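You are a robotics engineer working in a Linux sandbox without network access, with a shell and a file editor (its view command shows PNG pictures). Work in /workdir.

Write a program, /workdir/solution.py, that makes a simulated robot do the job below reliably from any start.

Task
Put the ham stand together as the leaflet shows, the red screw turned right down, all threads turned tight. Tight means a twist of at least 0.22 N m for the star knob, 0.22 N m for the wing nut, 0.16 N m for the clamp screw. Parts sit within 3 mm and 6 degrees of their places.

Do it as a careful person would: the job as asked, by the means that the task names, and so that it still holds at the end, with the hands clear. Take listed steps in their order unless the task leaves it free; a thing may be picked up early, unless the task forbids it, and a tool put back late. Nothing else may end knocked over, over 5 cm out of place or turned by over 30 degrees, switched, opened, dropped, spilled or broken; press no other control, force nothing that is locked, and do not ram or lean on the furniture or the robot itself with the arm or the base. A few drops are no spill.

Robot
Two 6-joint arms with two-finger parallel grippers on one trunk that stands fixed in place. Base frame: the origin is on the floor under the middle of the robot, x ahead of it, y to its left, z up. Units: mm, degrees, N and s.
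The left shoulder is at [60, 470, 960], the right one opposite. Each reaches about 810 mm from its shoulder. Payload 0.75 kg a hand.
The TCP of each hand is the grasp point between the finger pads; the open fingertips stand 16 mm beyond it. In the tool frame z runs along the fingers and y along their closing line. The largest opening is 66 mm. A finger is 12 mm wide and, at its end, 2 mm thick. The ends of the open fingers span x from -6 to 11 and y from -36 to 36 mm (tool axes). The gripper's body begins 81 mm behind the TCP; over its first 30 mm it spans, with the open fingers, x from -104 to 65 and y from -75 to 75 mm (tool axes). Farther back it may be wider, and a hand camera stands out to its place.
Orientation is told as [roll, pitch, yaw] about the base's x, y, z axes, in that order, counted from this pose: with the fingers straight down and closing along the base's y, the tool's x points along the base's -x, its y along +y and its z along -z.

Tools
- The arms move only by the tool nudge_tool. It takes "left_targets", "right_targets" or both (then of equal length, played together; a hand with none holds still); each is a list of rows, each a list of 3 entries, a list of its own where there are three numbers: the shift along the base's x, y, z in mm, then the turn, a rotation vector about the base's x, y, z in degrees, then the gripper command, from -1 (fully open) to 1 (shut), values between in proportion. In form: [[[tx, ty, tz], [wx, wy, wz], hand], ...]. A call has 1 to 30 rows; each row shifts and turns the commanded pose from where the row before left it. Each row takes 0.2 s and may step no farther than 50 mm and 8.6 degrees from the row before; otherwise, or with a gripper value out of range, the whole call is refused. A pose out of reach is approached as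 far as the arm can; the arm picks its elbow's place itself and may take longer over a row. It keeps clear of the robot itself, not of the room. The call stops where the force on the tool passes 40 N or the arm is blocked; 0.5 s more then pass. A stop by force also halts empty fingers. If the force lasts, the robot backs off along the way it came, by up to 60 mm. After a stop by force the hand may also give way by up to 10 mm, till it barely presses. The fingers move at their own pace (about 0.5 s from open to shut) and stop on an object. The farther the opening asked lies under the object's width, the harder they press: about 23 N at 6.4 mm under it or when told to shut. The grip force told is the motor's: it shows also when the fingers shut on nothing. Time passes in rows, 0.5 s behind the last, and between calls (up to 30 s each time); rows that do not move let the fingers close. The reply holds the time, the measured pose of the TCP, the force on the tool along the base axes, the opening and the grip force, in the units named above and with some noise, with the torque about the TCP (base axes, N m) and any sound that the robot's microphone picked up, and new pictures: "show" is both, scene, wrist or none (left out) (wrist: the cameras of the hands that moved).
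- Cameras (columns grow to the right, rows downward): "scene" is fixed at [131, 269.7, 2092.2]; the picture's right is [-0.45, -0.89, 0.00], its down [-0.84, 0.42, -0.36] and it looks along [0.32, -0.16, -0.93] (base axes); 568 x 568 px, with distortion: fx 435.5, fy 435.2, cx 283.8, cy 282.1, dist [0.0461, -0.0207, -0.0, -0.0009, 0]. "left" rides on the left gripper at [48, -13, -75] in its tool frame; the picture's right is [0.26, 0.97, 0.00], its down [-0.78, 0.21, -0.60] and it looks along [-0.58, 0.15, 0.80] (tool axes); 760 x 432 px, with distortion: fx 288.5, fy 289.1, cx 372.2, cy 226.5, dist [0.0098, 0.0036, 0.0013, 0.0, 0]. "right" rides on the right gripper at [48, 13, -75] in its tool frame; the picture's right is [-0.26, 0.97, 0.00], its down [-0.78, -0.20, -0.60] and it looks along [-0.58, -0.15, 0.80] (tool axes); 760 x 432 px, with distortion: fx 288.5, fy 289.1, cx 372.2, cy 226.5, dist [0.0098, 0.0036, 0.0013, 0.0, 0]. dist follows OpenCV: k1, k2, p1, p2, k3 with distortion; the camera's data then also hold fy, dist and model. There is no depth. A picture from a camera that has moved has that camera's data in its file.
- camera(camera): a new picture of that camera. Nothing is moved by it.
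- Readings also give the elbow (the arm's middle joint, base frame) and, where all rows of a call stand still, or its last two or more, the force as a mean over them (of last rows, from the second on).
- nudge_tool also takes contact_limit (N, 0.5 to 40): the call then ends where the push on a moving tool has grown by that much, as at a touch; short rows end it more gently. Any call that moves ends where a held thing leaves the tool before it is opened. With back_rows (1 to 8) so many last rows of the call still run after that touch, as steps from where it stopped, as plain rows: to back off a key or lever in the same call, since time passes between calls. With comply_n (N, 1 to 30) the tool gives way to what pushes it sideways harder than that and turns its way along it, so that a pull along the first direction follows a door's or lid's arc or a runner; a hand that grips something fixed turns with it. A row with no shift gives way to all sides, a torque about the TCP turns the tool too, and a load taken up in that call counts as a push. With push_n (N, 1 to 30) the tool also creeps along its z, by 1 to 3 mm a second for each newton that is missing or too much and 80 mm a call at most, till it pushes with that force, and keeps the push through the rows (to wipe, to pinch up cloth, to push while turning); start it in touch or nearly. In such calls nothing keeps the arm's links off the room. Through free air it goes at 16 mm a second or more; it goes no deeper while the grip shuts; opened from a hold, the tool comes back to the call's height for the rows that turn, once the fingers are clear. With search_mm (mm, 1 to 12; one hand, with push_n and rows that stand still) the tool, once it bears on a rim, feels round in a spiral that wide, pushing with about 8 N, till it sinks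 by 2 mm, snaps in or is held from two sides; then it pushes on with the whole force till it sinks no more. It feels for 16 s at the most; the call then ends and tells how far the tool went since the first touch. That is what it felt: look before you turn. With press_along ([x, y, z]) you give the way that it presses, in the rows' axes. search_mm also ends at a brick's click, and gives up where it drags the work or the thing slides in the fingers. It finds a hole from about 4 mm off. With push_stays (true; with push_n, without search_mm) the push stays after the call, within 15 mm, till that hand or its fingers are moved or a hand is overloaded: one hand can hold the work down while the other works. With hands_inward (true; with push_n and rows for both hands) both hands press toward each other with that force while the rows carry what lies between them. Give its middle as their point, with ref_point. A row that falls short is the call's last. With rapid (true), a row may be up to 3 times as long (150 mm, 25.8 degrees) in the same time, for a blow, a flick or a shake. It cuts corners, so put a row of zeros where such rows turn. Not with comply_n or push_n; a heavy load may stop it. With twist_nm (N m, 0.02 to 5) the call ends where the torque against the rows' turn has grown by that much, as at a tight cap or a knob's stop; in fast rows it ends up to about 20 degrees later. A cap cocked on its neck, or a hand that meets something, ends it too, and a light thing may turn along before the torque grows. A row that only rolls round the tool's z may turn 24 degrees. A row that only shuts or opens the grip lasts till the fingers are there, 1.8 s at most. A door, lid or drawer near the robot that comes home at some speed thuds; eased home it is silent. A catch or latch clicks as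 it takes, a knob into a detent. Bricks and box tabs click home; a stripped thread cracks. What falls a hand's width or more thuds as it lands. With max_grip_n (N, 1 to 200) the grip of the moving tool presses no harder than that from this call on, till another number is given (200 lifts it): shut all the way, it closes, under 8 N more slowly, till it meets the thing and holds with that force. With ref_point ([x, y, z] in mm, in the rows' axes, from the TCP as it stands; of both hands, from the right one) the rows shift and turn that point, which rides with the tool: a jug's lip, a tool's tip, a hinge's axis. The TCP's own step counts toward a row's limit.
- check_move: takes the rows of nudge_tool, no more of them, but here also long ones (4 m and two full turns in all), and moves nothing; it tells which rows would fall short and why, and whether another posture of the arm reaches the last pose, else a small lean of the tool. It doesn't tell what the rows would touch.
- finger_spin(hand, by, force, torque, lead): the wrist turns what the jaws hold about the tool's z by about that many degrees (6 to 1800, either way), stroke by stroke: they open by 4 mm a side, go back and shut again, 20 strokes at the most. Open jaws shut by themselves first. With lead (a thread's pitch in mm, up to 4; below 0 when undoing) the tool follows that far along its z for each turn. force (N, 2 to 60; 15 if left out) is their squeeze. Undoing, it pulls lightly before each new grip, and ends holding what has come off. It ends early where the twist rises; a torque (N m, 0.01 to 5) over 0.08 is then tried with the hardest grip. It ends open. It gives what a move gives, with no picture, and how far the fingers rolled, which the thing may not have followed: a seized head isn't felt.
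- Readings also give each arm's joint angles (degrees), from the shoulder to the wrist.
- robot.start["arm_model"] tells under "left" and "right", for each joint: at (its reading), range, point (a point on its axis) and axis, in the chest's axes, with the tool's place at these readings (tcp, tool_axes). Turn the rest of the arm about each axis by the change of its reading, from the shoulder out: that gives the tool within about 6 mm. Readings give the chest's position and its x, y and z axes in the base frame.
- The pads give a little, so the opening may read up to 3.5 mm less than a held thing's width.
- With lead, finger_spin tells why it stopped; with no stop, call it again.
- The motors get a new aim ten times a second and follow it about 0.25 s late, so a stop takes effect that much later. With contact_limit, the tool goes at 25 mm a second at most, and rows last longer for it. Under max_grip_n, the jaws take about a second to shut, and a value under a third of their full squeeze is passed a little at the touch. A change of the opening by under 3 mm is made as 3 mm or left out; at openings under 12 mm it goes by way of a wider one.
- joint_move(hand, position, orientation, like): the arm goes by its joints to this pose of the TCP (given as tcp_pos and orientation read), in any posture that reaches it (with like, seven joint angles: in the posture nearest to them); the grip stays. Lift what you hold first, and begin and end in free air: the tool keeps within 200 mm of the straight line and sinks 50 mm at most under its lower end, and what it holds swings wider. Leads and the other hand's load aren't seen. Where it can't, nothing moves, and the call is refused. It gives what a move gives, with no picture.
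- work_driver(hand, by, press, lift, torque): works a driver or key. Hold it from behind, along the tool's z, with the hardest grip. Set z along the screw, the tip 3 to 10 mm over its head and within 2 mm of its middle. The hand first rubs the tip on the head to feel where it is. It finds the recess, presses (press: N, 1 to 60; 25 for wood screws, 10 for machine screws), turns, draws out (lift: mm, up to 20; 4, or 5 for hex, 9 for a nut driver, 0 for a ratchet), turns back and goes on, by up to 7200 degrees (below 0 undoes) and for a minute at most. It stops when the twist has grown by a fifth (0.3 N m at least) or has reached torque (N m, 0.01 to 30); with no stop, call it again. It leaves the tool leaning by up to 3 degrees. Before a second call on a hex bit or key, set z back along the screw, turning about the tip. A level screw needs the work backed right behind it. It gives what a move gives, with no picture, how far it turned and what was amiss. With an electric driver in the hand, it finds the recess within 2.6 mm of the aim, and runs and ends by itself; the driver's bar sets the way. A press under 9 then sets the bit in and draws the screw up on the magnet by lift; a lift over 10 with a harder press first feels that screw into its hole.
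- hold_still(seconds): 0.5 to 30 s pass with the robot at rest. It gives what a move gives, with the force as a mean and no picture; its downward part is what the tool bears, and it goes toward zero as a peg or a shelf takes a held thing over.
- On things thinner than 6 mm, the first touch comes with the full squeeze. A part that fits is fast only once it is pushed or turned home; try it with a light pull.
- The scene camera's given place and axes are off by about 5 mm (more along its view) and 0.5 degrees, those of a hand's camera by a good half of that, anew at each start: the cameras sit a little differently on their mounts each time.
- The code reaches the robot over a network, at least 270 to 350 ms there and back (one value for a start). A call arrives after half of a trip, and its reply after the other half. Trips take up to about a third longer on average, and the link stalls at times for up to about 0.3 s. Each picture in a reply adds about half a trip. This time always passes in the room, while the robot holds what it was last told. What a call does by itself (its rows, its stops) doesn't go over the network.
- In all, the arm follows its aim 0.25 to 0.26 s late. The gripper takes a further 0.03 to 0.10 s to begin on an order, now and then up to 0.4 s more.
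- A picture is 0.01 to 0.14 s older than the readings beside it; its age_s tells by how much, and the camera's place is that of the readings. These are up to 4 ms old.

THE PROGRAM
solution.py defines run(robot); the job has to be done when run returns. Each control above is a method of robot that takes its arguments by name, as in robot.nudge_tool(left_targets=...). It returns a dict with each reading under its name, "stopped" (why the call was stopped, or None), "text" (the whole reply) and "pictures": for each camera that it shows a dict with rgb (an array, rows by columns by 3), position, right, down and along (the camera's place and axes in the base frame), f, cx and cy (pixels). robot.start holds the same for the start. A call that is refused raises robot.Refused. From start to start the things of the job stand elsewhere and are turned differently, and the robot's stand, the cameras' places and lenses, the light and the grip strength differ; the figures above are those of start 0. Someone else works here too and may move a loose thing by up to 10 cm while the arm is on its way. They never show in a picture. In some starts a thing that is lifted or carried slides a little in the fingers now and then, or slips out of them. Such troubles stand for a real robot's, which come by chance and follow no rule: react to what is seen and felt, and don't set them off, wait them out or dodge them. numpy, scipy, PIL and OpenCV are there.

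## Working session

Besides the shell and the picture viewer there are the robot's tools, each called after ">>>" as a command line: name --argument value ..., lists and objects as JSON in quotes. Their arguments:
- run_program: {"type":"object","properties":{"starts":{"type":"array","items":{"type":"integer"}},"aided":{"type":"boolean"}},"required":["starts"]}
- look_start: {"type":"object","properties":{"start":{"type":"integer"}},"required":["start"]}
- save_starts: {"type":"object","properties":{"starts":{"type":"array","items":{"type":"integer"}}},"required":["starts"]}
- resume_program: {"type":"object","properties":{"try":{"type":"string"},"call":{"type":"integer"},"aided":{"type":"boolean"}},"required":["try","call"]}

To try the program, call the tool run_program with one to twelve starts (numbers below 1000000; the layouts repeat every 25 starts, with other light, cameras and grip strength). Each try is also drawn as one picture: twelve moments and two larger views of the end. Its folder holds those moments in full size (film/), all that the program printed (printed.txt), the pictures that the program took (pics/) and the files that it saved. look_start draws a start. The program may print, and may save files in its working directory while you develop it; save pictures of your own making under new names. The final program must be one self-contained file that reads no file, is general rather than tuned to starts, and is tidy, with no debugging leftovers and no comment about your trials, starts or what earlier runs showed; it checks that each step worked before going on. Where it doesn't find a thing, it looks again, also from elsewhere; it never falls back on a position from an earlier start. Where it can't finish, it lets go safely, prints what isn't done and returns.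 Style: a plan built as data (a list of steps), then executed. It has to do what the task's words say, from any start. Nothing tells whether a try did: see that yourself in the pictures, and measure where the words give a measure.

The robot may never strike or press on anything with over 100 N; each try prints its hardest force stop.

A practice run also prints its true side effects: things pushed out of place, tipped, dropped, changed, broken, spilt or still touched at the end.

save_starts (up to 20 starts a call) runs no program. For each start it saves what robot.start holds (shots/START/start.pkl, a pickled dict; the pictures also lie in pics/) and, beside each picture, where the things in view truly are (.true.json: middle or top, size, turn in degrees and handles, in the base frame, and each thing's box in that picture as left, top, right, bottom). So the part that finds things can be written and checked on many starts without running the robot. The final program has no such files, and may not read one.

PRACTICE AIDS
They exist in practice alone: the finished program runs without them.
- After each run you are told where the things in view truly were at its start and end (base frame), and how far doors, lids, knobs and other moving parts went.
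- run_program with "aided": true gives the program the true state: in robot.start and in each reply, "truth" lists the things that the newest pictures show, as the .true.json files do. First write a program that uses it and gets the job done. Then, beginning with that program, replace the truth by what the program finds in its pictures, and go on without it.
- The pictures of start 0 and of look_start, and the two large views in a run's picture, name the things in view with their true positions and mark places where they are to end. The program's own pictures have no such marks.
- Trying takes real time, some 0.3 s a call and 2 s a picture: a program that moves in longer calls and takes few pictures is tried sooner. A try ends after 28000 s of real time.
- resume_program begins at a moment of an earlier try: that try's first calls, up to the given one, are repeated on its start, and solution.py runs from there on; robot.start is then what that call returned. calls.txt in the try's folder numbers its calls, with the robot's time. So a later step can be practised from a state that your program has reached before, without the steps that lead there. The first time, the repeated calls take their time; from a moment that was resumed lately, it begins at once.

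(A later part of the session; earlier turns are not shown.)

```bash
cd /workdir && cat src/30_arm.py src/35_room.py
```

```text
# ---------------------------------------------------------------------------------------------
# The arms. Joint angles are degrees, poses here are told from the shoulder.
# ---------------------------------------------------------------------------------------------
ELBOW_OUT, UPPER_ARM, FOREARM, HAND = 60.0, 300.0, 300.0, 199.8
SHOULDERS = {'left': np.array([60.0, 470.0, 960.0]), 'right': np.array([60.0, -470.0, 960.0])}
JOINT_LOW = np.array([-170, -95, 24, -165, 12, -168.0])
JOINT_HIGH = np.array([170, 67, 160, 165, 123, 168.0])
FINGERS_DOWN = np.diag([-1.0, 1.0, -1.0])
WIDEST = 66.0
COUNTER = 900.0
LEVEL = np.diag([1, 1, 0.12])       # weights under which the height hardly counts


class Trouble(Exception):
    """Something did not come out as it should."""


class Stopped(Trouble):
    """The robot ended a move early."""

    @property
    def is_slip(self):
        return 'left the tool' in str(self)

    @property
    def is_twist(self):
        return 'torque grew' in str(self)


class NoWay(Trouble):
    """Something stands between the arm and its goal."""


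class Lost(Trouble):
    """A part is not where it was thought to be."""


class GiveUp(Exception):
    """Further tries are of no use."""


def hinge(axis, degrees):
    """Rotation matrices about the base's y (axis 1) or z (axis 2) for an array of angles."""
    c, s = np.cos(np.radians(degrees)), np.sin(np.radians(degrees))
    i, j = (axis + 1) % 3, (axis + 2) % 3
    matrix = np.zeros(np.shape(degrees) + (3, 3))
    matrix[..., axis, axis], matrix[..., i, i], matrix[..., j, j] = 1, c, c
    matrix[..., i, j], matrix[..., j, i] = -s, s
    return matrix


def links(joints):
    """The elbow's and the wrist's place and the tool's rotation."""
    q = np.moveaxis(np.asarray(joints, float), -1, 0)
    upper = hinge(2, q[0]) @ hinge(1, q[1])
    fore = upper @ hinge(1, q[2])
    elbow = upper @ np.array([ELBOW_OUT, 0, UPPER_ARM])
    return elbow, elbow + FOREARM * fore[..., 2], fore @ hinge(2, q[3]) @ hinge(1, q[4]) @ hinge(2, q[5])


def forward(joints):
    _, wrist, rotation = links(joints)
    tool = np.zeros(wrist.shape[:-1] + (4, 4))
    tool[..., :3, :3], tool[..., :3, 3], tool[..., 3, 3] = rotation, wrist + HAND * rotation[..., 2], 1
    return tool


def backward(tool):
    """The joint angles for tool poses, elbow up; out of reach, the elbow's angle is below its range."""
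    wrist = tool[..., :3, 3] - HAND * tool[..., :3, 2]
    upper, lead = np.hypot(ELBOW_OUT, UPPER_ARM), np.arctan2(ELBOW_OUT, UPPER_ARM)
    bend = np.arccos(np.clip((np.sum(wrist ** 2, -1) - upper ** 2 - FOREARM ** 2) / (2 * upper * FOREARM), -1, 1))
    waist = np.degrees(np.arctan2(wrist[..., 1], wrist[..., 0]))
    shoulder = np.degrees(np.arctan2(np.hypot(wrist[..., 0], wrist[..., 1]), wrist[..., 2]) - lead
                          - np.arctan2(FOREARM * np.sin(bend), upper + FOREARM * np.cos(bend)))
    elbow = np.degrees(bend + lead)
    w = np.swapaxes(hinge(2, waist) @ hinge(1, shoulder + elbow), -1, -2) @ tool[..., :3, :3]
    hand = np.degrees([np.arctan2(w[..., 1, 2], w[..., 0, 2]), np.arccos(np.clip(w[..., 2, 2], -1, 1)),
                       np.arctan2(w[..., 2, 1], -w[..., 2, 0])])
    return np.stack([waist, shoulder, elbow, *hand], -1)


def leeway(joints):
    """How many degrees the joint that is nearest to the end of its working range has left."""
    return np.minimum(joints - JOINT_LOW, JOINT_HIGH - joints).min(-1)


def strain(joints):
    """How bad postures are: near the end of a joint's range, and stretched out, where the arm is least steady."""
    spare = np.stack([leeway(joints) / 4, (joints[..., 2] - JOINT_LOW[2]) / 12])
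    return np.where(spare[0] > 0, 2.5 * np.exp(-abs(spare)).sum(0), np.inf)


def aim(bearing, tilt, roll=0.0):
    """The tool's rotation with the fingers leaning out of the vertical toward a bearing."""
    return hinge(2, bearing) @ hinge(1, -np.asarray(tilt)) @ FINGERS_DOWN @ hinge(2, -np.asarray(roll))


def droop(joints):
    """How far the soft joints give way to the arm's weight, and the friction that holds each back."""
    elbow, wrist, rotation = links(joints)
    q = np.moveaxis(np.asarray(joints, float), -1, 0)
    hand, fore = wrist + HAND / 2 * rotation[..., 2], (elbow + wrist) / 2
    upper = 0.4 * elbow + 0.7 * fore + 0.9 * hand
    lower = 0.7 * fore + 0.9 * hand - 1.6 * elbow
    outward = hinge(2, q[0])[..., 0]
    shoulder, bend, none = np.sum(upper * outward, -1) / 102, np.sum(lower * outward, -1) / 102, 0 * q[0]
    pitch_axis = (hinge(2, q[0]) @ hinge(1, q[1] + q[2]) @ hinge(2, q[3]))[..., 1]
    load = np.cross(hand - wrist, -EZ) * 0.9 / 102
    sag = [none, 0.16 * shoulder, 0.17 * bend, 0.8 * np.sum(load * unit(wrist - elbow), -1),
           0.3 * np.sum(load * pitch_axis, -1), none]
    friction = [none + 0.28, 0.15 + 0.06 * abs(shoulder), none + 0.45, none + 0.13, none + 0.11, none + 0.22]
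    return np.stack(sag, -1), np.stack(friction, -1)


class Arm:
    """One arm: its readings, its calibration and the rows that move it."""

    def __init__(self, robot, side):
        self.robot, self.side = robot, side
        self.read(robot.start)
        self.base = pose(SHOULDERS[side])       # the shoulder in the world
        self.offsets = np.zeros(6)              # true joint angles less their readings
        self.given_mount = inverse(forward(self.joints)) @ self.camera_pose(robot.start['pictures'][side])
        self.mount = self.given_mount           # the camera in the tool's frame
        self.way = np.zeros(6)                  # the way that each joint has last moved
        self.aimed = self.joints - 0.75 * droop(self.joints)[0]
        self.width = self.opening
        self.hand = 1 if side == 'left' else -1
        self.parked = backward(pose([190, 0, 200], aim(0, 0))) + 60 * self.hand * np.eye(6)[0]

    def read(self, reply):
        side = self.side
        rotation = Rotation.from_euler('xyz', reply[side + '_orientation'], degrees=True).as_matrix()
        self.joints = backward(pose(reply[side + '_tcp_pos'] - SHOULDERS[side], rotation @ FINGERS_DOWN))
        self.opening = reply[side + '_opening']
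        self.force, self.torque = np.array(reply[side + '_ft_force']), np.array(reply[side + '_wrist_torque'])

    def camera_pose(self, picture):
        return shifted(picture_pose(picture), -SHOULDERS[self.side])

    def place(self, joints):
        """Where the tool truly is at these readings."""
        return self.base @ forward(joints + self.offsets)

    def solve(self, tool):
        return backward(inverse(self.base) @ tool) - self.offsets

    @property
    def tool(self):
        return self.place(self.joints)

    def send(self, aims, wait=False, **options):
        """Commands joint angles as rows, after waiting for the fingers if told so."""
        last, grip = forward(self.aimed), float(np.clip(1 - 2 * self.width / WIDEST, -1, 1))
        rows = [[[0, 0, 0], [0, 0, 0], grip]] * wait
        for joints in aims:
            goal = forward(joints)
            shift, spin = goal[:3, 3] - last[:3, 3], turn_vector(goal[:3, :3] @ last[:3, :3].T)
            count = int(max(norm(shift) / 49, norm(spin) / 8.5)) + 1
            rows += [[(shift / count).tolist(), (spin / count).tolist(), grip]] * count
            last, self.aimed = goal, joints
        for first in range(0, len(rows), 30):
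            reply = self.robot.nudge_tool(**{self.side + '_targets': rows[first:first + 30]}, **options)
            self.read(reply)
            if reply['stopped']:
                self.way[:] = 0
                self.anchor()
                raise Stopped(reply['stopped'])

    def anchor(self):
        """In free air: takes the readings as the result of what was last commanded."""
        sag, friction = droop(self.joints)
        self.aimed = self.joints - sag + friction * self.way

    def follow(self, path, free=True, **options):
        """Goes along joint angles, leading each joint by its sag and its friction."""
        path, reached, ways = np.asarray(path), self.joints.copy(), []
        for joints in path:
            moves = abs(joints - reached) > 0.08
            self.way[moves], reached[moves] = np.sign(joints - reached)[moves], joints[moves]
            ways.append(self.way.copy())
        sag, friction = droop(path)
        self.send(path - sag + friction * ways, **options)
        if free:
            self.anchor()

    def travel(self, stops):
        """Goes by the joints through some postures, easing off at the end."""
        path = [self.joints]
        for stop in stops:
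            start = path[-1]
            count = int(max(norm((forward(stop) - forward(start))[:3, 3]) / 40, norm(stop - start) / 11)) + 1
            path += [start + (stop - start) * k / count for k in range(1, count + 1)]
        ending = [path[-2] + (path[-1] - path[-2]) * share for share in (0.6, 0.9, 1.0)]
        self.follow(path[1:-1] + ending)

    def slide(self, goal, pace=12.0, **options):
        """Moves the tool straight to a pose, so many mm a row."""
        start = self.tool
        spin = norm(turn_vector(goal[:3, :3] @ start[:3, :3].T))
        count = int(max(norm(goal[:3, 3] - start[:3, 3]) / pace, spin / 6)) + 1
        shares = np.r_[np.arange(1, count), count - 0.3, count] / count
        self.follow(self.solve(np.array([blend(start, goal, share) for share in shares])), **options)

    def fix(self, joints, points, goals, weights, first=3):
        """Joint angles, changed from the wrist or the elbow on, that bring some points of the tool nearest to their goals."""
        movable = np.eye(6)[first:]
        placed = carry(self.place(joints + np.r_[np.zeros((1, 6)), 0.1 * movable]), points) @ weights
        slope = (placed[1:] - placed[0]).reshape(len(movable), -1) / 0.1
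        step = np.linalg.solve(slope @ slope.T + 0.1 * np.eye(len(movable)), slope @ (goals @ weights - placed[0]).ravel())
        return joints + step @ movable

    def nudged(self, joints, points, offset):
        """Joint angles in which the wrist has taken some points of the tool aside."""
        return self.fix(joints, points, apply(self.place(joints), points) + offset, LEVEL)

    def trim(self, goal, points, weights, tolerance):
        """Makes up for what friction has left undone, with the finest joints that can; tells what is left."""
        goals, resisted = apply(goal, points), np.zeros(3)

        def miss(joints):
            return norm((apply(self.place(joints), points) - goals) @ weights, axis=1).max()

        for coarse in (True, True, True, True, False, False, False):
            wrist, elbow = (self.fix(self.joints, points, goals, weights, first) for first in (3, 2))
            fine = [joints for joints in (wrist, elbow) if miss(joints) < tolerance and abs(joints - self.joints).max() < 3]
            if miss(self.joints) > tolerance and (coarse or miss(self.joints) > miss(wrist) + tolerance / 2):
                self.follow([(*fine, self.solve(goal))[0] if coarse else wrist])
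                resisted += np.mean(goals - apply(self.tool, points), axis=0) * (coarse and not fine)
            if norm(resisted) > 13:
                break
        return miss(self.joints)

    def relax(self):
        """Takes the push off what the hand touches."""
        self.way[:] = 0
        self.follow([self.joints], free=False)

    def grip(self, width):
        self.width = width
        self.send([], wait=True)

    def look(self, held_width=0.0):
        """A view from the hand; a held thing spreads the fingers a little more than they read."""
        picture = self.robot.camera(camera=self.side)['pictures'][self.side]
        joints = backward(self.camera_pose(picture) @ inverse(self.given_mount))
        return View(picture, self, joints, np.clip(held_width - 0.5, self.opening, self.opening + 4))


# ---------------------------------------------------------------------------------------------
# What stands in the way.
# ---------------------------------------------------------------------------------------------
MAT = box((-110, 110), (-550, 550), (0, MAT_TOP))
WORKPLACE = [box((-134, 460), (-880, 880), (-30, 0)), MAT]
FITTINGS = ([lathe([(4.5, 0), (4.5, 19)], (70, y)) for y in (270, 340, 410, 470)]
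            + [box((-22, 25), (y - 5, y + 5), (0, 16)) for y in (495, 445, -285, -335)]
            + [box((53, 87), (-414, -251), (0, 33)), box((54, 86), (-501, -469), (0, 25))]
            + [box((-86, -75), (y - 15, y + 15), (0, 25)) for y in (-115, 115)]
            + [box((-15, 15), (y - 5.5, y + 5.5), (0, 25)) for y in (-205.5, 205.5)])
CLUTTER = [box((395, 460), (-880, 880), (0, 330)), box((320, 400), (90, 880), (0, 330)),
           box((-130, 110), (600, 880), (0, 4)), box((-80, 60), (615, 880), (0, 35)), box((170, 330), (715, 880), (0, 35)),
           box((158, 330), (454, 690), (0, 16)), box((198, 330), (480, 660), (0, 55)), box((186, 330), (260, 434), (0, 16)),
           box((155, 262), (133, 206), (0, 33)), box((160, 400), (-880, -685), (0, 25)), lathe([(72, 0), (72, 73)], (27, -690)),
           prism([(222, -530), (240, -680), (400, -680), (400, -505)], 0, 200)]
FURNITURE = Shape([MAT] + FITTINGS[4:10])
FINGER_SKIN = np.vstack([skin([np.vstack([FINGER[0][:4], (FINGER[0][:4] + FINGER[0][4:]) / 2])], 3.0),
                         skin(FINGER, 7.0)])
BODY_SKIN = skin(HAND_BODY, 11.0)
BODY_MARGIN = 5.0


def finger_skin(opening):
    return np.vstack([(FINGER_SKIN + (0, opening / 2, 0)) * (1, side, 1) for side in (-1, 1)])


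class Relief:
    """Solids as seen from above: the height of what stands on each square millimetre."""
    CORNER, SIZE = np.array([-260, -880]), np.array([720, 1760])
    REACHES = (0, 1, 2, 4, 7, 12, 20)
    LINK_RADIUS = 42

    def __init__(self, solids, ground=None):
        top = np.full(self.SIZE, -400, np.float32) if ground is None else ground.top.copy()
        for solid in solids:
            self.stamp(top, solid)
        self.top, self.spread = top, None

    def stamp(self, top, solid):
        low = np.clip(np.floor(solid.min(0)[:2]) - self.CORNER, 0, self.SIZE).astype(int)
        high = np.clip(np.ceil(solid.max(0)[:2]) + 1 - self.CORNER, 0, self.SIZE).astype(int)
        x, y = np.ogrid[low[0]:high[0], low[1]:high[1]]
        roof, floor = np.inf, -np.inf
        for a, b, c, d in planes_of(solid):
            height = -(a * (x + self.CORNER[0]) + b * (y + self.CORNER[1]) + d - 0.3) / (c if abs(c) > 1e-6 else 1e-6)
            roof, floor = (np.minimum(roof, height), floor) if c > -1e-6 else (roof, np.maximum(floor, height))
        patch = top[low[0]:high[0], low[1]:high[1]]
        np.maximum(patch, np.where(roof >= floor, roof - 0.3, -400), out=patch)

    def levels(self):
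        """The relief, widened by each of the reaches and by the radius of the arm's links."""
        if self.spread is None:
            level, self.spread = np.round(self.top * 10).astype(np.int16), []
            for reach in range(self.REACHES[-1] + 1):
                if reach in self.REACHES:
                    self.spread.append(level.ravel())
                level = cv2.dilate(level, cv2.getStructuringElement((cv2.MORPH_CROSS, cv2.MORPH_RECT)[reach % 2], (3, 3)))
            side = 2 * (self.LINK_RADIUS - self.REACHES[-1]) - 9
            self.spread.append(cv2.dilate(level, np.ones((side, side), np.uint8)).ravel())
        return self.spread

    def cells(self, points):
        x = np.clip((points[..., 0] + (0.5 - self.CORNER[0])).astype(np.int32), 0, self.SIZE[0] - 1)
        y = np.clip((points[..., 1] + (0.5 - self.CORNER[1])).astype(np.int32), 0, self.SIZE[1] - 1)
        return x * self.SIZE[1] + y

    def height(self, points, reach=0):
        return self.levels()[self.REACHES.index(reach)][self.cells(np.asarray(points))] / 10

    def clearance(self, poses, points):
        """The room, up to 20 mm, that is left round some points in each of many poses (below zero: they touch)."""
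        levels, rooms = self.levels(), []
        for some in np.array_split(np.float32(poses), len(poses) // 100 + 1):
            placed = carry(some, np.float32(points))
            cells, z = self.cells(placed), 10 * placed[..., 2]
            room = np.full(z.shape, float(self.REACHES[-1]), np.float32)
            near = z < levels[-2][cells] + 10 * self.REACHES[-1]
            cells, z = cells[near], z[near]
            gaps = [reach ** 2 + (np.maximum(z - level[cells], 0) / 10) ** 2 for reach, level in zip(self.REACHES, levels[1:-1])]
            room[near] = np.minimum(np.sqrt(np.min(gaps, axis=0)), (z - levels[0][cells]) / 10)
            rooms.append(room.min(-1))
        return np.concatenate(rooms)

    def room_for(self, arm, joints, points=None):
        """The clearance of an arm in each of some postures, with these points (tool frame) beside its body."""
        tools = arm.place(joints)
        elbow, wrist, _ = links(joints + arm.offsets)
        line = apply(arm.base, elbow[:, None] + (wrist - elbow)[:, None] * np.linspace(0, 1, 12)[:, None])
        room = np.minimum((line[..., 2] - self.levels()[-1][self.cells(line)] / 10).min(-1) - self.LINK_RADIUS,
                          self.clearance(tools, BODY_SKIN) - BODY_MARGIN)
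        return room if points is None else np.minimum(room, self.clearance(tools, points))


@cache
def ground():
    return Relief(WORKPLACE + BOARD.pieces)


@cache
def furnishings():
    return Relief(FITTINGS + CLUTTER)


class Room:
    """The ground, which the fingertips may come close to, and the things on it, which they should not."""

    def __init__(self, solids, shunned=()):
        self.things, self.shunned = Relief(solids, furnishings()), shunned      # tool poses that have brought no luck
        self.whole = Relief([], ground())
        np.maximum(self.whole.top, self.things.top, out=self.whole.top)

    def risk(self, arm, tools, opening):
        """How bad each of these tool poses is: infinite if out of reach or in touch with something."""
        joints, points = arm.solve(tools), finger_skin(opening)
        risk = strain(joints)
        for other in self.shunned:
            risk += 4 * np.exp(-np.sum(((tools - other) / (0.45, 0.45, 0.45, 15)) ** 2, axis=(1, 2)))
        for measure, least, weight, fade in ((lambda some: ground().clearance(tools[some], points), 0.8, 3, 1.5),
                                             (lambda some: self.whole.room_for(arm, joints[some]), 0, 5, 3),
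                                             (lambda some: self.things.clearance(tools[some], points), 0.8, 10, 2.5)):
            some = np.isfinite(risk)
            if some.any():
                room = measure(some)
                risk[some] += np.where(room > least, weight * np.exp(-abs(room) / fade), np.inf)
        return risk

    def risk_along(self, arm, stages, opening):
        """The worst risk that each of some tools meets in going through stages."""
        risk = np.zeros(len(stages[0]))
        for tools in stages:
            risk[leeway(arm.solve(tools)) <= 0] = np.inf
        for tools in stages:
            some = np.isfinite(risk)
            risk[some] = np.maximum(risk[some], self.risk(arm, tools[some], opening))
        return risk
```

```bash
cd /workdir && cat src/80_job.py
```

```text
# ---------------------------------------------------------------------------------------------
# A part in the hand.
# ---------------------------------------------------------------------------------------------
PADS = np.array([(PAD_MIDDLE, side * 12, FINGERTIP - 7) for side in (-1, 1)])
SIGHT_AXES = turn(-28 * EY)         # in the tool's frame: across the camera's sight of the pads, between them, along it
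SPIRAL = np.array([0.17 * a * np.array([np.cos(a), np.sin(a), 0]) for a in 3.3 * np.sqrt(np.arange(1, 49))])
CIRCLE = np.array([(np.cos(a), np.sin(a), 0) for a in np.radians(range(0, 360, 60))])


@dataclass
class Held:
    part: Part
    arm: Arm
    pinch: Pinch
    holds: list             # the ways in which it may be held: the tool in the part's frame
    misses: list = field(default_factory=list)      # the holds under which it has failed to go into its seat

    def __post_init__(self):
        self.hold, self.opening = self.holds[0], self.arm.opening

    @property
    def pose(self):
        return self.arm.tool @ inverse(self.hold)

    @property
    def load(self):
        return apply(inverse(self.hold), self.part.shape.skin)

    @property
    def has_width(self):
        """Whether the fingers stand as far apart as the pinch should leave them."""
        return max(self.pinch.width - 6.5, 0.7) < self.arm.opening < self.pinch.width + 5.5

    @property
    def has_shifted(self):
        """Whether the fingers have felt a change since the last look."""
        return abs(self.arm.opening - self.opening) > 1.5

    @property
    def can_be_seated(self):
        lines = twins(self.part.kind)[:, :3, :3] @ unit(np.array(self.pinch.line, float))
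        square = abs(lines @ self.hold[:3, 1]).max() > np.cos(np.radians(20 if self.part.shape.symmetry == 6 else 10))
        return square and self.has_width and len(self.misses) < 3

    def slid(self, first, second):
        """How much sliding and pivoting lies between two holds, in mm."""
        motion = inverse(first) @ second
        return norm(apply(motion, PADS.mean(0)) - PADS.mean(0)) + norm(turn_vector(motion)) / 3

    def check(self):
        """Fits the part between the fingers; a slide is believed only if the picture clearly speaks for it."""
        arm, part, kind = self.arm, self.part, self.part.kind
        if self.has_shifted:
            arm.grip(0)
        view, tool, part.pose = arm.look(self.pinch.width), arm.tool, self.pose
        doubt = 0.3 if self.has_shifted else 1

        def fitted(hold, spread, reaches, sharp=True):
            return refine({kind: part.shape}, tool @ inverse(hold), [view], spread, reaches, axes=tool[:3, :3] @ SIGHT_AXES, sharp=sharp)

        def best_of(holds):
            fits = [fitted(hold, (0.7, 0.3, 0.3, 0.7, 1.2, 0.7), (1.8, 1.2, 0.9)) for hold in holds]
            judge(kind, fits, [view], (), part.centre)
            worths = [0.7 * fit.share + 0.3 * fit.overlap - 0.08 * sum(self.slid(hold, miss) < 2.5 for miss in self.misses)
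                      - doubt * min(0.1 * (slid > 0.1) + 0.007 * slid + 0.02 * age
                                    for age, slid in enumerate(self.slid(hold, old) for old in self.holds))
                      for fit, hold in zip(fits, holds)]
            return max(zip(worths, fits, holds), key=lambda option: option[0])

        worth, fit, hold = best_of(self.holds)
        if worth < 0.8:
            down = unit(-tool[2, :3] * (1, 0, 1))
            slides = [self.hold @ pose(-shift) for shift in (0 * down, 4 * EX, -4 * EX, 5 * down, 11 * down, 19 * down, -8 * down, -20 * down)]
            slides += [self.hold @ about(PADS.mean(0), side * degrees * EY) for degrees in (8, 18, 32, 55) for side in (-1, 1)]
            slides = [inverse(fitted(slide, (4, 0.5, 2, 1.5, 8, 1.5), reaches, sharp).pose) @ tool
                      for slide in slides for reaches, sharp in (((4, 2.5, 1.5), True), ((8, 5, 3, 2), False))]
            worth, fit, hold = best_of(self.holds + slides)
        if arm.opening < 0.7 and (self.pinch.width > 4 or fit.score < GOOD_FIT):
            raise Lost('the part has slipped out of the fingers')
        self.holds = [hold] + [other for other in self.holds if other is not hold]
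        part.pose, self.hold, self.opening = fit.pose, inverse(fit.pose) @ tool, arm.opening
        return view

    def enter(self, step, seat):
        """Feels the part onto its post or into its hole; tells whether it went in."""
        arm, shape, entry = self.arm, self.part.shape, shifted(seat, step.depth * EZ)
        underside = shape.high[2] * (seat[2, 2] < 0)
        noses = apply(inverse(self.hold), [(x, 0, underside) for x in {-step.spread, step.spread}])
        over, goals = shifted(entry, 3.5 * EZ) @ self.hold, apply(entry @ self.hold, noses)
        needed = min(3.5, 0.6 * (step.lead_in or step.depth))

        def sunk():
            return np.min(goals[:, 2] - apply(arm.tool, noses)[:, 2])

        def rub(offsets):
            arm.follow([pressed + arm.fix(touch, noses, goals + offset, LEVEL) - touch for offset in offsets], free=False)

        arm.slide(over, 6)
        if arm.trim(over, noses, LEVEL, 0.45) > 5 or sunk() < -12:
            return False
        pressed = arm.solve(shifted(arm.tool, -(7 - sunk()) * EZ))
        arm.follow(np.linspace(arm.joints, pressed, 7)[1:], free=False)
        touch = arm.joints
        for offsets in np.split(np.vstack([np.zeros((4, 3)), SPIRAL]), 13):
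            if sunk() < needed:
                rub(offsets)
        if step.shallow:
            pressed = arm.solve(shifted(arm.place(pressed), -3 * EZ))
            rub([*3 * CIRCLE, *3 * CIRCLE, np.zeros(3)])
        return sunk() >= needed

    def lower(self, drop):
        """Wiggles the part that has just gone in down to where it is let go; tells whether it got there."""
        arm, start, top, goal, stalls = self.arm, self.arm.tool, self.pose[2, 3], drop.pose[2, 3] + drop.fall, 0
        while self.pose[2, 3] > goal + 3 and stalls < 4 and not self.has_shifted:
            heights = np.linspace(self.pose[2, 3], max(self.pose[2, 3] - 11, goal - 2), 7)
            path = arm.solve(np.array([shifted(start, (height - top) * EZ) for height in heights]))
            arm.follow([*(arm.nudged(joints, PADS, (1.5 + stalls) * way) for joints, way in zip(path[1:], CIRCLE)), path[-1]], free=False)
            stalls = (stalls + 1) * (self.pose[2, 3] > heights[2])
        if not drop.fall and self.pose[2, 3] < goal + 5:
            arm.slide(shifted(start, (goal - 3 - top) * EZ), 4, free=False)
        self.check()
        return self.pose[2, 3] < goal + 5

    def start_thread(self, room):
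        """Gives a threaded part its first turn, in the hold that it came in."""
        arm, opening = self.arm, self.pinch.opening
        tools = np.array([about(self.pose[:3, 3], -degrees * EZ) @ arm.tool for degrees in range(0, 121, 6)])
        free = np.cumprod(room.risk(arm, tools, opening) + room.risk(arm, backed(tools, 35), opening) < 16)
        if free.sum() > 1:
            arm.follow(arm.solve(shifted(tools[free > 0], -2.5 * EZ)), free=False)

    def touch_down(self, drop):
        tool = shifted(drop.pose, drop.fall * EZ) @ self.hold
        self.arm.slide(shifted(tool, 5 * EZ), 8)
        self.arm.slide(shifted(tool, -3.5 * EZ * (drop.fall == 0)), 3, free=False)


# ---------------------------------------------------------------------------------------------
# Turning a threaded part tight.
# ---------------------------------------------------------------------------------------------
PITCH = 1.25
GRIPS = {'nut': (8, 4, 26), 'knob': (21.5, 8.5, 45), 'screw': (40.5, 7, 35)}    # the grip's height, its depth and the jaws' opening
SWING, GENTLE_SWING = 7.5, 1.25     # degrees a row
TWIST_MARGIN = 1.25
ROLL_FRICTION = 0.09                # N m


def crossings(costs, swerves, longest):
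    """The cheapest ways of growing length along a ring of rows, with these costs for a change of column: their costs and cells."""
    totals = [costs]
    for _ in range(longest):
        totals.append(costs + np.roll((totals[-1][:, None] + swerves).min(-1), 1, 0))
        cells = [np.unravel_index(totals[-1].argmin(), costs.shape)]
        for total in totals[-2::-1]:
            row, column = cells[-1]
            cells.append((row - 1, (total[row - 1] + swerves[column]).argmin()))
        yield totals[-1].min(), np.transpose(cells)


class Thread:
    """A part on its thread. A leaning hand swings round the axis in strokes: clockwise shut, and back open."""
    leans = box(range(-60, 61, 4), (0,), (0,))[:, :2]   # how the hand may tilt about the jaws' line, and how that line may slant
    weights = LEVEL     # how much it matters to begin a stroke in the right place
    lift = 0            # how far the hand draws back between strokes
    give = 0            # how far the fingertips may be held up by what lies under the part
    first = 0           # where on its swing the hand begins the next stroke
    slack = 30          # how far the hand may swing before a tight part stops it

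    def __init__(self, bench, step):
        self.bench, self.step, self.part, self.seat = bench, step, step.part, bench.seat(step)
        self.height, self.yaw = self.part.pose[2, 3] - self.seat[2, 3], heading(self.part.pose[:3, 0])
        self.opening, self.arm, self.holds = GRIPS[step.kind][2], None, None
        self.lowest, self.at = 0, 0

    def placed(self, height, bearing=0):
        return pose(self.seat[:3, 3] + height * EZ, turn(bearing * EZ))

    @property
    def tools(self):
        return self.placed(self.height) @ self.holds

    def holds_at(self, bearings, leans):
        """The tool's poses in the part's frame."""
        (height, depth, _), rotations = GRIPS[self.part.kind], hinge(2, bearings) @ hinge(0, leans[..., 1]) @ aim(0, leans[..., 0])
        holds = np.tile(np.eye(4), rotations.shape[:-2] + (1, 1))
        holds[..., :3, :3], holds[..., :3, 3] = rotations, height * EZ + rotations @ (-PAD_MIDDLE, 0, depth - FINGERTIP)
        return holds

    def span_cost(self, span):
        return 600 / span + (55 / span) ** 6 if span <= 180 else np.inf

    def options(self):
        """Ways to swing round the part till it is as low as planned: their cost, the arm and the holds."""
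        room, holds = self.bench.room(self.part), self.holds_at(np.arange(0, 360, SWING)[:, None], self.leans)
        low, high = (self.placed(up + self.give) @ holds.reshape(-1, 4, 4) for up in (self.lowest, self.height))
        changes = abs(self.leans[:, None] - self.leans)
        swerves = np.where(changes.max(-1) > 5, np.inf, changes.sum(-1) / 40)
        for arm in self.bench.arms:
            risks = room.risk_along(arm, [low, high, backed(high, max(self.lift, 25))], self.opening).reshape(holds.shape[:2])
            for cost, (rows, columns) in crossings((risks / 6) ** 2 + np.sum((self.leans / (150, 22)) ** 2, -1), swerves, 26):
                leans = cv2.blur(self.leans[columns], (1, 3), borderType=cv2.BORDER_REPLICATE)
                yield cost + self.span_cost(SWING * (len(rows) - 1)), arm, self.holds_at(SWING * rows, leans)

    def plan(self):
        """Chooses how to turn it: all the way down, or only part of the way if that leaves more room."""
        for self.lowest in [0] + [height for height in (4, 8, 12) if height < self.height - 2 and not self.lift]:
            cost, self.arm, self.holds = min(self.options(), key=lambda option: option[0])
            if cost < 9:
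                return
        if cost == np.inf:
            raise Trouble('there is no room to turn it')

    def watch(self):
        """Fits how far the part has turned and sunk."""
        part, view, blockers = self.part, self.arm.look(), self.bench.blockers(self.part.centre, self.part)
        fits = [refine({part.kind: part.shape}, part.pose @ spun(EZ, yaw), [view], (0.4, 0.4, 2, 0.3, 0.3, 15), (4, 2, 1.2, 0.8), blockers)
                for yaw in np.arange(0, 360 / part.shape.symmetry, 30)]
        judge(part.kind, fits, [view], blockers)
        fit = max(fits, key=lambda fit: fit.score + 0.03 * (fit is fits[0]))
        if presence(part.kind, fit.pose, view, blockers) < 0.25:
            raise Trouble('it is not to be seen on its thread')
        if fit.score > GOOD_FIT:
            self.height, self.yaw = max((self.height + fit.pose[2, 3] - self.seat[2, 3]) / 2, 0), heading(fit.pose[:3, 0])
            part.pose = self.placed(self.height, self.yaw)

    def swing_back(self, is_down):
        """Opens the hand and takes it to where the next stroke begins."""
        way = np.linspace(self.at, self.first, abs(self.first - self.at) + 1).astype(int)
        rising = [backed(self.tools[self.at], back) for back in range(11, self.lift * is_down, 11)]
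        self.arm.width, self.at = self.opening, self.first
        self.arm.follow(self.arm.solve(np.array([*rising, *backed(self.tools[way], self.lift)])), wait=True)

    def close_in(self):
        """Brings the open fingers round the part; tells whether they got there."""
        return self.arm.trim(self.tools[self.at], PADS, self.weights, 1.1) < 4

    @property
    def turned(self):
        """How far the hand has swung since the stroke began."""
        return 90 + wrap(heading(self.tools[self.at, :3, 1]) - heading(self.arm.tool[:3, 1]) - 90)

    def resists(self, path):
        """Goes along a path with shut fingers; tells whether the part has stood the whole twist."""
        arm = self.arm
        arm.width = 0
        try:
            arm.follow(path, free=False, wait=True, twist_nm=TWIST_MARGIN * self.step.twist)
        except Stopped as stop:
            if stop.is_twist or stop.is_slip:
                return stop.is_twist
            raise
        return -arm.torque @ arm.tool[:3, 2] > self.step.twist + ROLL_FRICTION

    def stroke(self):
        """One swing; as the hand recoils from a sudden stop, it comes up to it once more, slowly. Tells whether the stop was firm."""
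        tools = self.tools[self.at:]
        path = self.arm.solve(shifted(tools, -np.outer(np.minimum(np.arange(len(tools)) * SWING * PITCH / 360, self.height), EZ)))
        fine = np.linspace(path[:-1], path[1:], round(SWING / GENTLE_SWING), endpoint=False, axis=1).reshape(-1, 6)
        return self.resists(path[1:]) and self.resists(fine[np.clip(round(self.turned / GENTLE_SWING), 0, len(fine) - 1):][:25])

    def work(self):
        """Strokes as far down as planned; tells whether the part has stood the twist twice running, hardly turning between."""
        stood = tight = False
        for count in range(1, int(2.5 * 360 * (self.height + 3) / PITCH / SWING / len(self.holds)) + 6):
            is_in = self.close_in()
            if is_in:
                before, stood, turned = stood, self.stroke(), self.turned
                tight = before and stood and turned < self.slack
                self.yaw, self.height = self.yaw - turned, max(self.height - PITCH * turned / 360, 0)
                self.part.pose = self.placed(self.height, self.yaw)
                self.at = int(np.clip(self.at + round(turned / SWING), 0, len(self.holds) - 1))
            self.swing_back(True)
            if tight or self.height < self.lowest:
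                return tight
            if count % 4 == 0 or stood or not is_in:
                self.watch()
        raise Trouble('it does not come tight')

    def tighten(self):
        tight = False
        while not tight:
            self.plan()
            self.at = self.first
            start = backed(self.tools[self.at], self.lift)
            self.bench.go(self.arm, self.arm.solve(backed(start, max(25 - self.lift, 0))), self.bench.room(), opening=self.opening)
            try:
                self.arm.slide(start, 8)
                tight = self.work()
            finally:
                self.bench.withdraw(self.arm, self.opening, max(25 - self.lift, 0))


class WingNut(Thread):
    """The fingers pinch the hub between the wings, slip on against them when it gets hard, and pass over them on the way back."""
    leans = box(range(-45, 46, 5), range(-25, 26, 5), (0,))[:, :2]
    weights = np.diag([1, 1, 0.6])
    lift = 34
    give = 4
    slack = 100

    def span_cost(self, span):
        """Only a swing of over half a turn meets the wings however they stand."""
        return 0 if span > 190 else 8 + (190 - span) / 8 if span > 100 else np.inf

    @property
    def first(self):
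        leads = (heading(self.holds[:, :3, 1].T) - self.yaw) % 180
        return np.argmax((leads > 50) & (leads < np.clip(242 - SWING * len(leads), 112, 132)))

    def close_in(self):
        if self.at != self.first:
            self.swing_back(False)
        self.arm.slide(self.tools[self.at], 8, free=False)
        if self.arm.tool[2, 3] > self.tools[self.at, 2, 3] + 11:
            return False
        self.arm.anchor()
        return super().close_in()


# ---------------------------------------------------------------------------------------------
# Carrying out a step.
# ---------------------------------------------------------------------------------------------
class Job(Bench):
    held = None

    def do(self, step):
        """Works until the step is seen to be done, going on from whatever state a mishap leaves."""
        self.shunned, self.looked_after, views, knocks, tight = [], [], [], 0, False
        for _ in range(20):
            try:
                views = views or self.study_seat(step)
                if step.part not in self.parts:
                    step.part = self.next_part(step)
                if not step.part.seated:
                    planner, tight = Planner(self.arms, self.room(step.part), step, self.seat(step)), False
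                    self.held = self.held or self.take(step.part, planner)
                    self.deliver(planner, views)
                if step.part.seated and self.confirm(step):
                    if not step.twist or tight and step.part.pose[2, 3] < self.seat(step)[2, 3] + 2:
                        return
                    (WingNut if step.kind == 'nut' else Thread)(self, step).tighten()
                    tight = True
            except Trouble as trouble:
                print(f'{step.name}: {trouble}')
                knocks += isinstance(trouble, Stopped) and not trouble.is_slip
                if knocks > 2:
                    raise GiveUp('the arm keeps running into something') from trouble
                if isinstance(trouble, Lost):
                    self.give_up_on(step)
                if isinstance(trouble, Stopped) and not self.held:
                    views = []
        raise GiveUp('too many tries')

    def give_up_on(self, step):
        """Deals with a part that has gone astray: it may have dropped into its seat, or lie anywhere near."""
        part, dropped, self.held = step.part, self.held, None
        if dropped and norm((part.centre - apply(self.seat(step), part.shape.middle))[:2]) < 12:
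            part.seated, part.pose = True, shifted(self.seat(step), (step.depth - step.lead_in) * bool(step.twist) * EZ)
        else:
            self.forget(part)

    def host(self, step):
        return next((other for other in PLAN if other.kind == step.host), None)

    def seat(self, step):
        host = self.host(step)
        return nearest_twin(host.kind, host.part.pose, host.seat) @ inverse(host.seat) @ step.seat if host else self.board @ step.seat

    def study_seat(self, step):
        """Two close views of the post or hole that a part goes to."""
        views = self.looks_at(apply(self.seat(step), step.depth * EZ), (110, 140, 180), 2)
        self.fit_seat(step, views)
        return views

    def fit_seat(self, step, views):
        """Fits the board, and the part that has the step's hole; if the mat has slid, the world's frame goes with it."""
        place, host = step.seat[:3, 3], self.host(step)
        near, far = (refine(STAND, np.eye(4), views, (spread, spread, 0.3, 0.05, 0.05, spread / 4), reaches, self.blockers(place))
                     for spread, reaches in ((1.5, (3, 2, 1.2, 1.2)), (6, (12, 8, 5, 3, 2, 1.2, 1.2))))
        fit = far if far.share > near.share + 0.08 else near
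        self.board = fit.pose if fit.share > 0.4 else np.eye(4)
        if norm(apply(self.board, place) - place) > 3:
            for arm in self.arms:
                rebase(arm, [view for view in views if view.arm is arm], inverse(self.board))
            self.board = np.eye(4)
        if host:
            due = self.board @ host.seat
            fit = refine({host.kind: host.part.shape}, due, views, (1, 1, 0.3, 0.2, 0.2, 1), (3, 2, 1.2, 1.2), self.blockers(place, host.part))
            host.part.pose = fit.pose if fit.share > 0.4 and displacement(host.kind, due, fit.pose) < 4 else due

    def next_part(self, step):
        """The loose part of the step's kind that is in its seat already, or else the easiest to build in."""
        if self.missing(step.kind):
            self.search(step.kind)
        loose = [part for part in self.parts if part.kind == step.kind and not part.seated]
        for part in loose:
            if step.accepts(inverse(self.seat(step)) @ part.pose):
                part.seated = True
                return part
        if len(loose) > 1:
            loose.sort(key=lambda part: Planner(self.arms, self.room(part), step, self.seat(step)).pick(part.pose).cost)
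        if not loose:
            raise GiveUp('the part is nowhere to be seen')
        return loose[0]

    def approach(self, part, planner):
        """Brings an open hand before a part and looks until the pick is sure."""
        views = []
        for _ in range(6):
            pick, planned = planner.pick(part.pose), part.pose
            if pick.cost == np.inf:
                self.locate(part, self.looks_at(part.centre, (120, 160, 210), 3))
                raise Trouble('there is no way to take hold of the part')
            arm, before = pick.arm, backed(pick.tool, 40)
            views = [view for view in views if view.arm is arm]
            if not views:
                views = self.looks_at(part.centre, (120, 160, 210), 1, arm, [(before @ arm.mount)[:3, 3]])
                self.locate(part, views)
            if displacement(part.kind, planned, part.pose) < 7:
                with self.shunning(pick.tool):
                    self.go(arm, arm.solve(before), self.room(), opening=pick.opening)
                views.append(arm.look())
                self.locate(part, views)
                self.catch_up(part, views)
                motion = part.pose @ inverse(planned)
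                pick.tool, pick.pose = motion @ pick.tool, motion @ pick.pose
                if displacement(part.kind, planned, part.pose) < 7 and pick_risk(planner.room, arm, pick.tool[None], pick.opening) < np.inf:
                    return pick
                self.shunned.append(pick.tool)
        raise Trouble('the views of the part do not agree')

    @contextmanager
    def shunning(self, tool):
        """Keeps later plans away from a tool pose if there is trouble with it now."""
        try:
            yield
        except Trouble:
            self.shunned.append(tool)
            raise

    def take(self, part, planner):
        pick = self.approach(part, planner)
        arm, pinch = pick.arm, pick.grasp.pinch
        with self.shunning(pick.tool):
            try:
                for back, pace in ((14, 12), (-0.5, 5)):
                    arm.slide(backed(pick.tool, back), pace)
                    miss = arm.trim(backed(pick.tool, back), PADS, pick.tool[:3, :3] * (1, 1, 0.35 if back < 0 else 0.1), 0.6)
                if miss > 3:
                    raise Trouble('the hand is held up')
                arm.grip(0)
                as_it_lay, line = inverse(pick.pose) @ arm.tool, unit(np.array(pinch.line, float))
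                squared_up = about(pinch.point, swing(as_it_lay[:3, 1], line * np.sign(line @ as_it_lay[:3, 1]))) @ as_it_lay
                holds = [shifted(hold, hold[:3, 1] * (hold[:3, 1] @ (pinch.point - hold[:3, 3]))) for hold in (squared_up, as_it_lay)]
                held = Held(part, arm, pinch, holds)
                if not held.has_width:
                    raise Trouble('the fingers have missed their hold')
            except Trouble:
                self.withdraw(arm, pick.opening)
                raise
        self.held = held
        in_seat = norm((part.centre - planner.seat[:3, 3])[:2]) < 6
        arm.slide(shifted(arm.tool, max(30, in_seat * (planner.step.entry + 15 - part.pose[2, 3])) * EZ), 8)
        held.check()
        return held

    def withdraw(self, arm, opening, distance=35):
        arm.relax()
        arm.grip(opening)
        arm.anchor()
        arm.slide(backed(arm.tool, distance), 8)

    def let_go(self, placement, seated=False):
        held, self.held = self.held, None
        held.part.pose, held.part.seated = placement, seated
        self.withdraw(held.arm, held.pinch.opening)

    def deliver(self, planner, views):
        """Takes the held part to its seat, or to a place for a new hold."""
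        held, step, arm = self.held, planner.step, self.held.arm
        if held.has_shifted:
            held.check()
        for _ in range(8):
            drop, planned = planner.drop(arm, held.hold, held.pinch, held.can_be_seated), held.hold
            if drop.cost == np.inf:
                raise GiveUp('there is no place to bring the part to')
            hover = shifted(drop.pose, (step.depth * drop.is_seat + HOVER) * EZ) @ held.hold
            with self.shunning(hover):
                self.go(arm, arm.solve(hover), planner.room, held.load)
            view = held.check()
            if displacement(step.kind, inverse(planned), inverse(held.hold)) > 4:
                continue
            if not drop.is_seat:
                self.shunned.append(drop.pose @ held.hold)
                held.touch_down(drop)
                return self.let_go(drop.rest)
            self.fit_seat(step, views + [view])
            drop.pose = self.seat(step) @ inverse(planner.seat) @ drop.pose
            if self.insert(step, drop, planner.room):
                return self.let_go(held.pose if step.twist else self.seat(step), seated=True)
            held.misses.append(held.holds[0])
            arm.relax()
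            arm.slide(shifted(arm.tool, max(hover[2, 3] - arm.tool[2, 3], 20) * EZ), 8)
            held.check()
        raise Trouble('the part keeps shifting in the fingers')

    def insert(self, step, drop, room):
        """Puts the held part onto its post or into its hole; tells whether it may be let go."""
        held = self.held
        try:
            if not held.enter(step, drop.pose):
                return False
            if not step.twist:
                return held.lower(drop)
            held.check()
            if held.pose[2, 3] > drop.pose[2, 3] + step.depth - 0.4 * step.lead_in:
                return False
            held.start_thread(room)
            return True
        except Stopped:
            held.check()
            return False

    def confirm(self, step):
        """Tells whether the step's part is seen in its seat, or on its thread; if not, it counts as loose again."""
        part, views, expected = step.part, [], inverse(self.seat(step)) @ step.part.pose
        spread, yaws = ((1, 1, 3, 2, 2, 20), range(0, 360 // part.shape.symmetry, 30)) if step.twist else ((1.5, 1.5, 2, 3, 3, 2), [0])
        for enough in (GOOD_FIT + 0.1, GOOD_FIT - 0.2):
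            views += self.looks_at(part.centre, (120, 150, 190), 2, unlike=[view.pose[:3, 3] for view in views])
            self.fit_seat(step, views)
            seat, blockers = self.seat(step), self.blockers(part.centre, part)
            fits = [refine({part.kind: part.shape}, seat @ expected @ spun(EZ, yaw), views, spread, (5, 3, 2, 1.2, 1.2), blockers) for yaw in yaws]
            fit = judge(part.kind, fits, views, blockers)[0]
            if fit.score > enough and step.accepts(inverse(seat) @ fit.pose):
                part.pose = fit.pose
                break
        else:
            part.seated = False
            self.locate(part, views)
        part.seated = step.accepts(inverse(seat) @ part.pose)
        if part.seated:
            part.pose = pose(seat[:3, 3] * (1, 1, 0) + part.pose[2, 3] * EZ, turn(heading(part.pose[:3, 0]) * EZ)) if step.twist else seat
        return part.seated

    def stand_down(self):
        """Puts down what is still held and takes the hands away."""
        with suppress(Trouble):
            if self.held:
                held, room = self.held, self.room(self.held.part)
                step = next(step for step in PLAN if step.part is held.part)
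                drop = Planner(self.arms, room, step, self.seat(step)).drop(held.arm, held.hold, held.pinch, False)
                self.go(held.arm, held.arm.solve(shifted(drop.pose, HOVER * EZ) @ held.hold), room, held.load)
                held.touch_down(drop)
                self.let_go(drop.rest)
        if self.held:
            self.let_go(self.held.pose)
        self.park()
```

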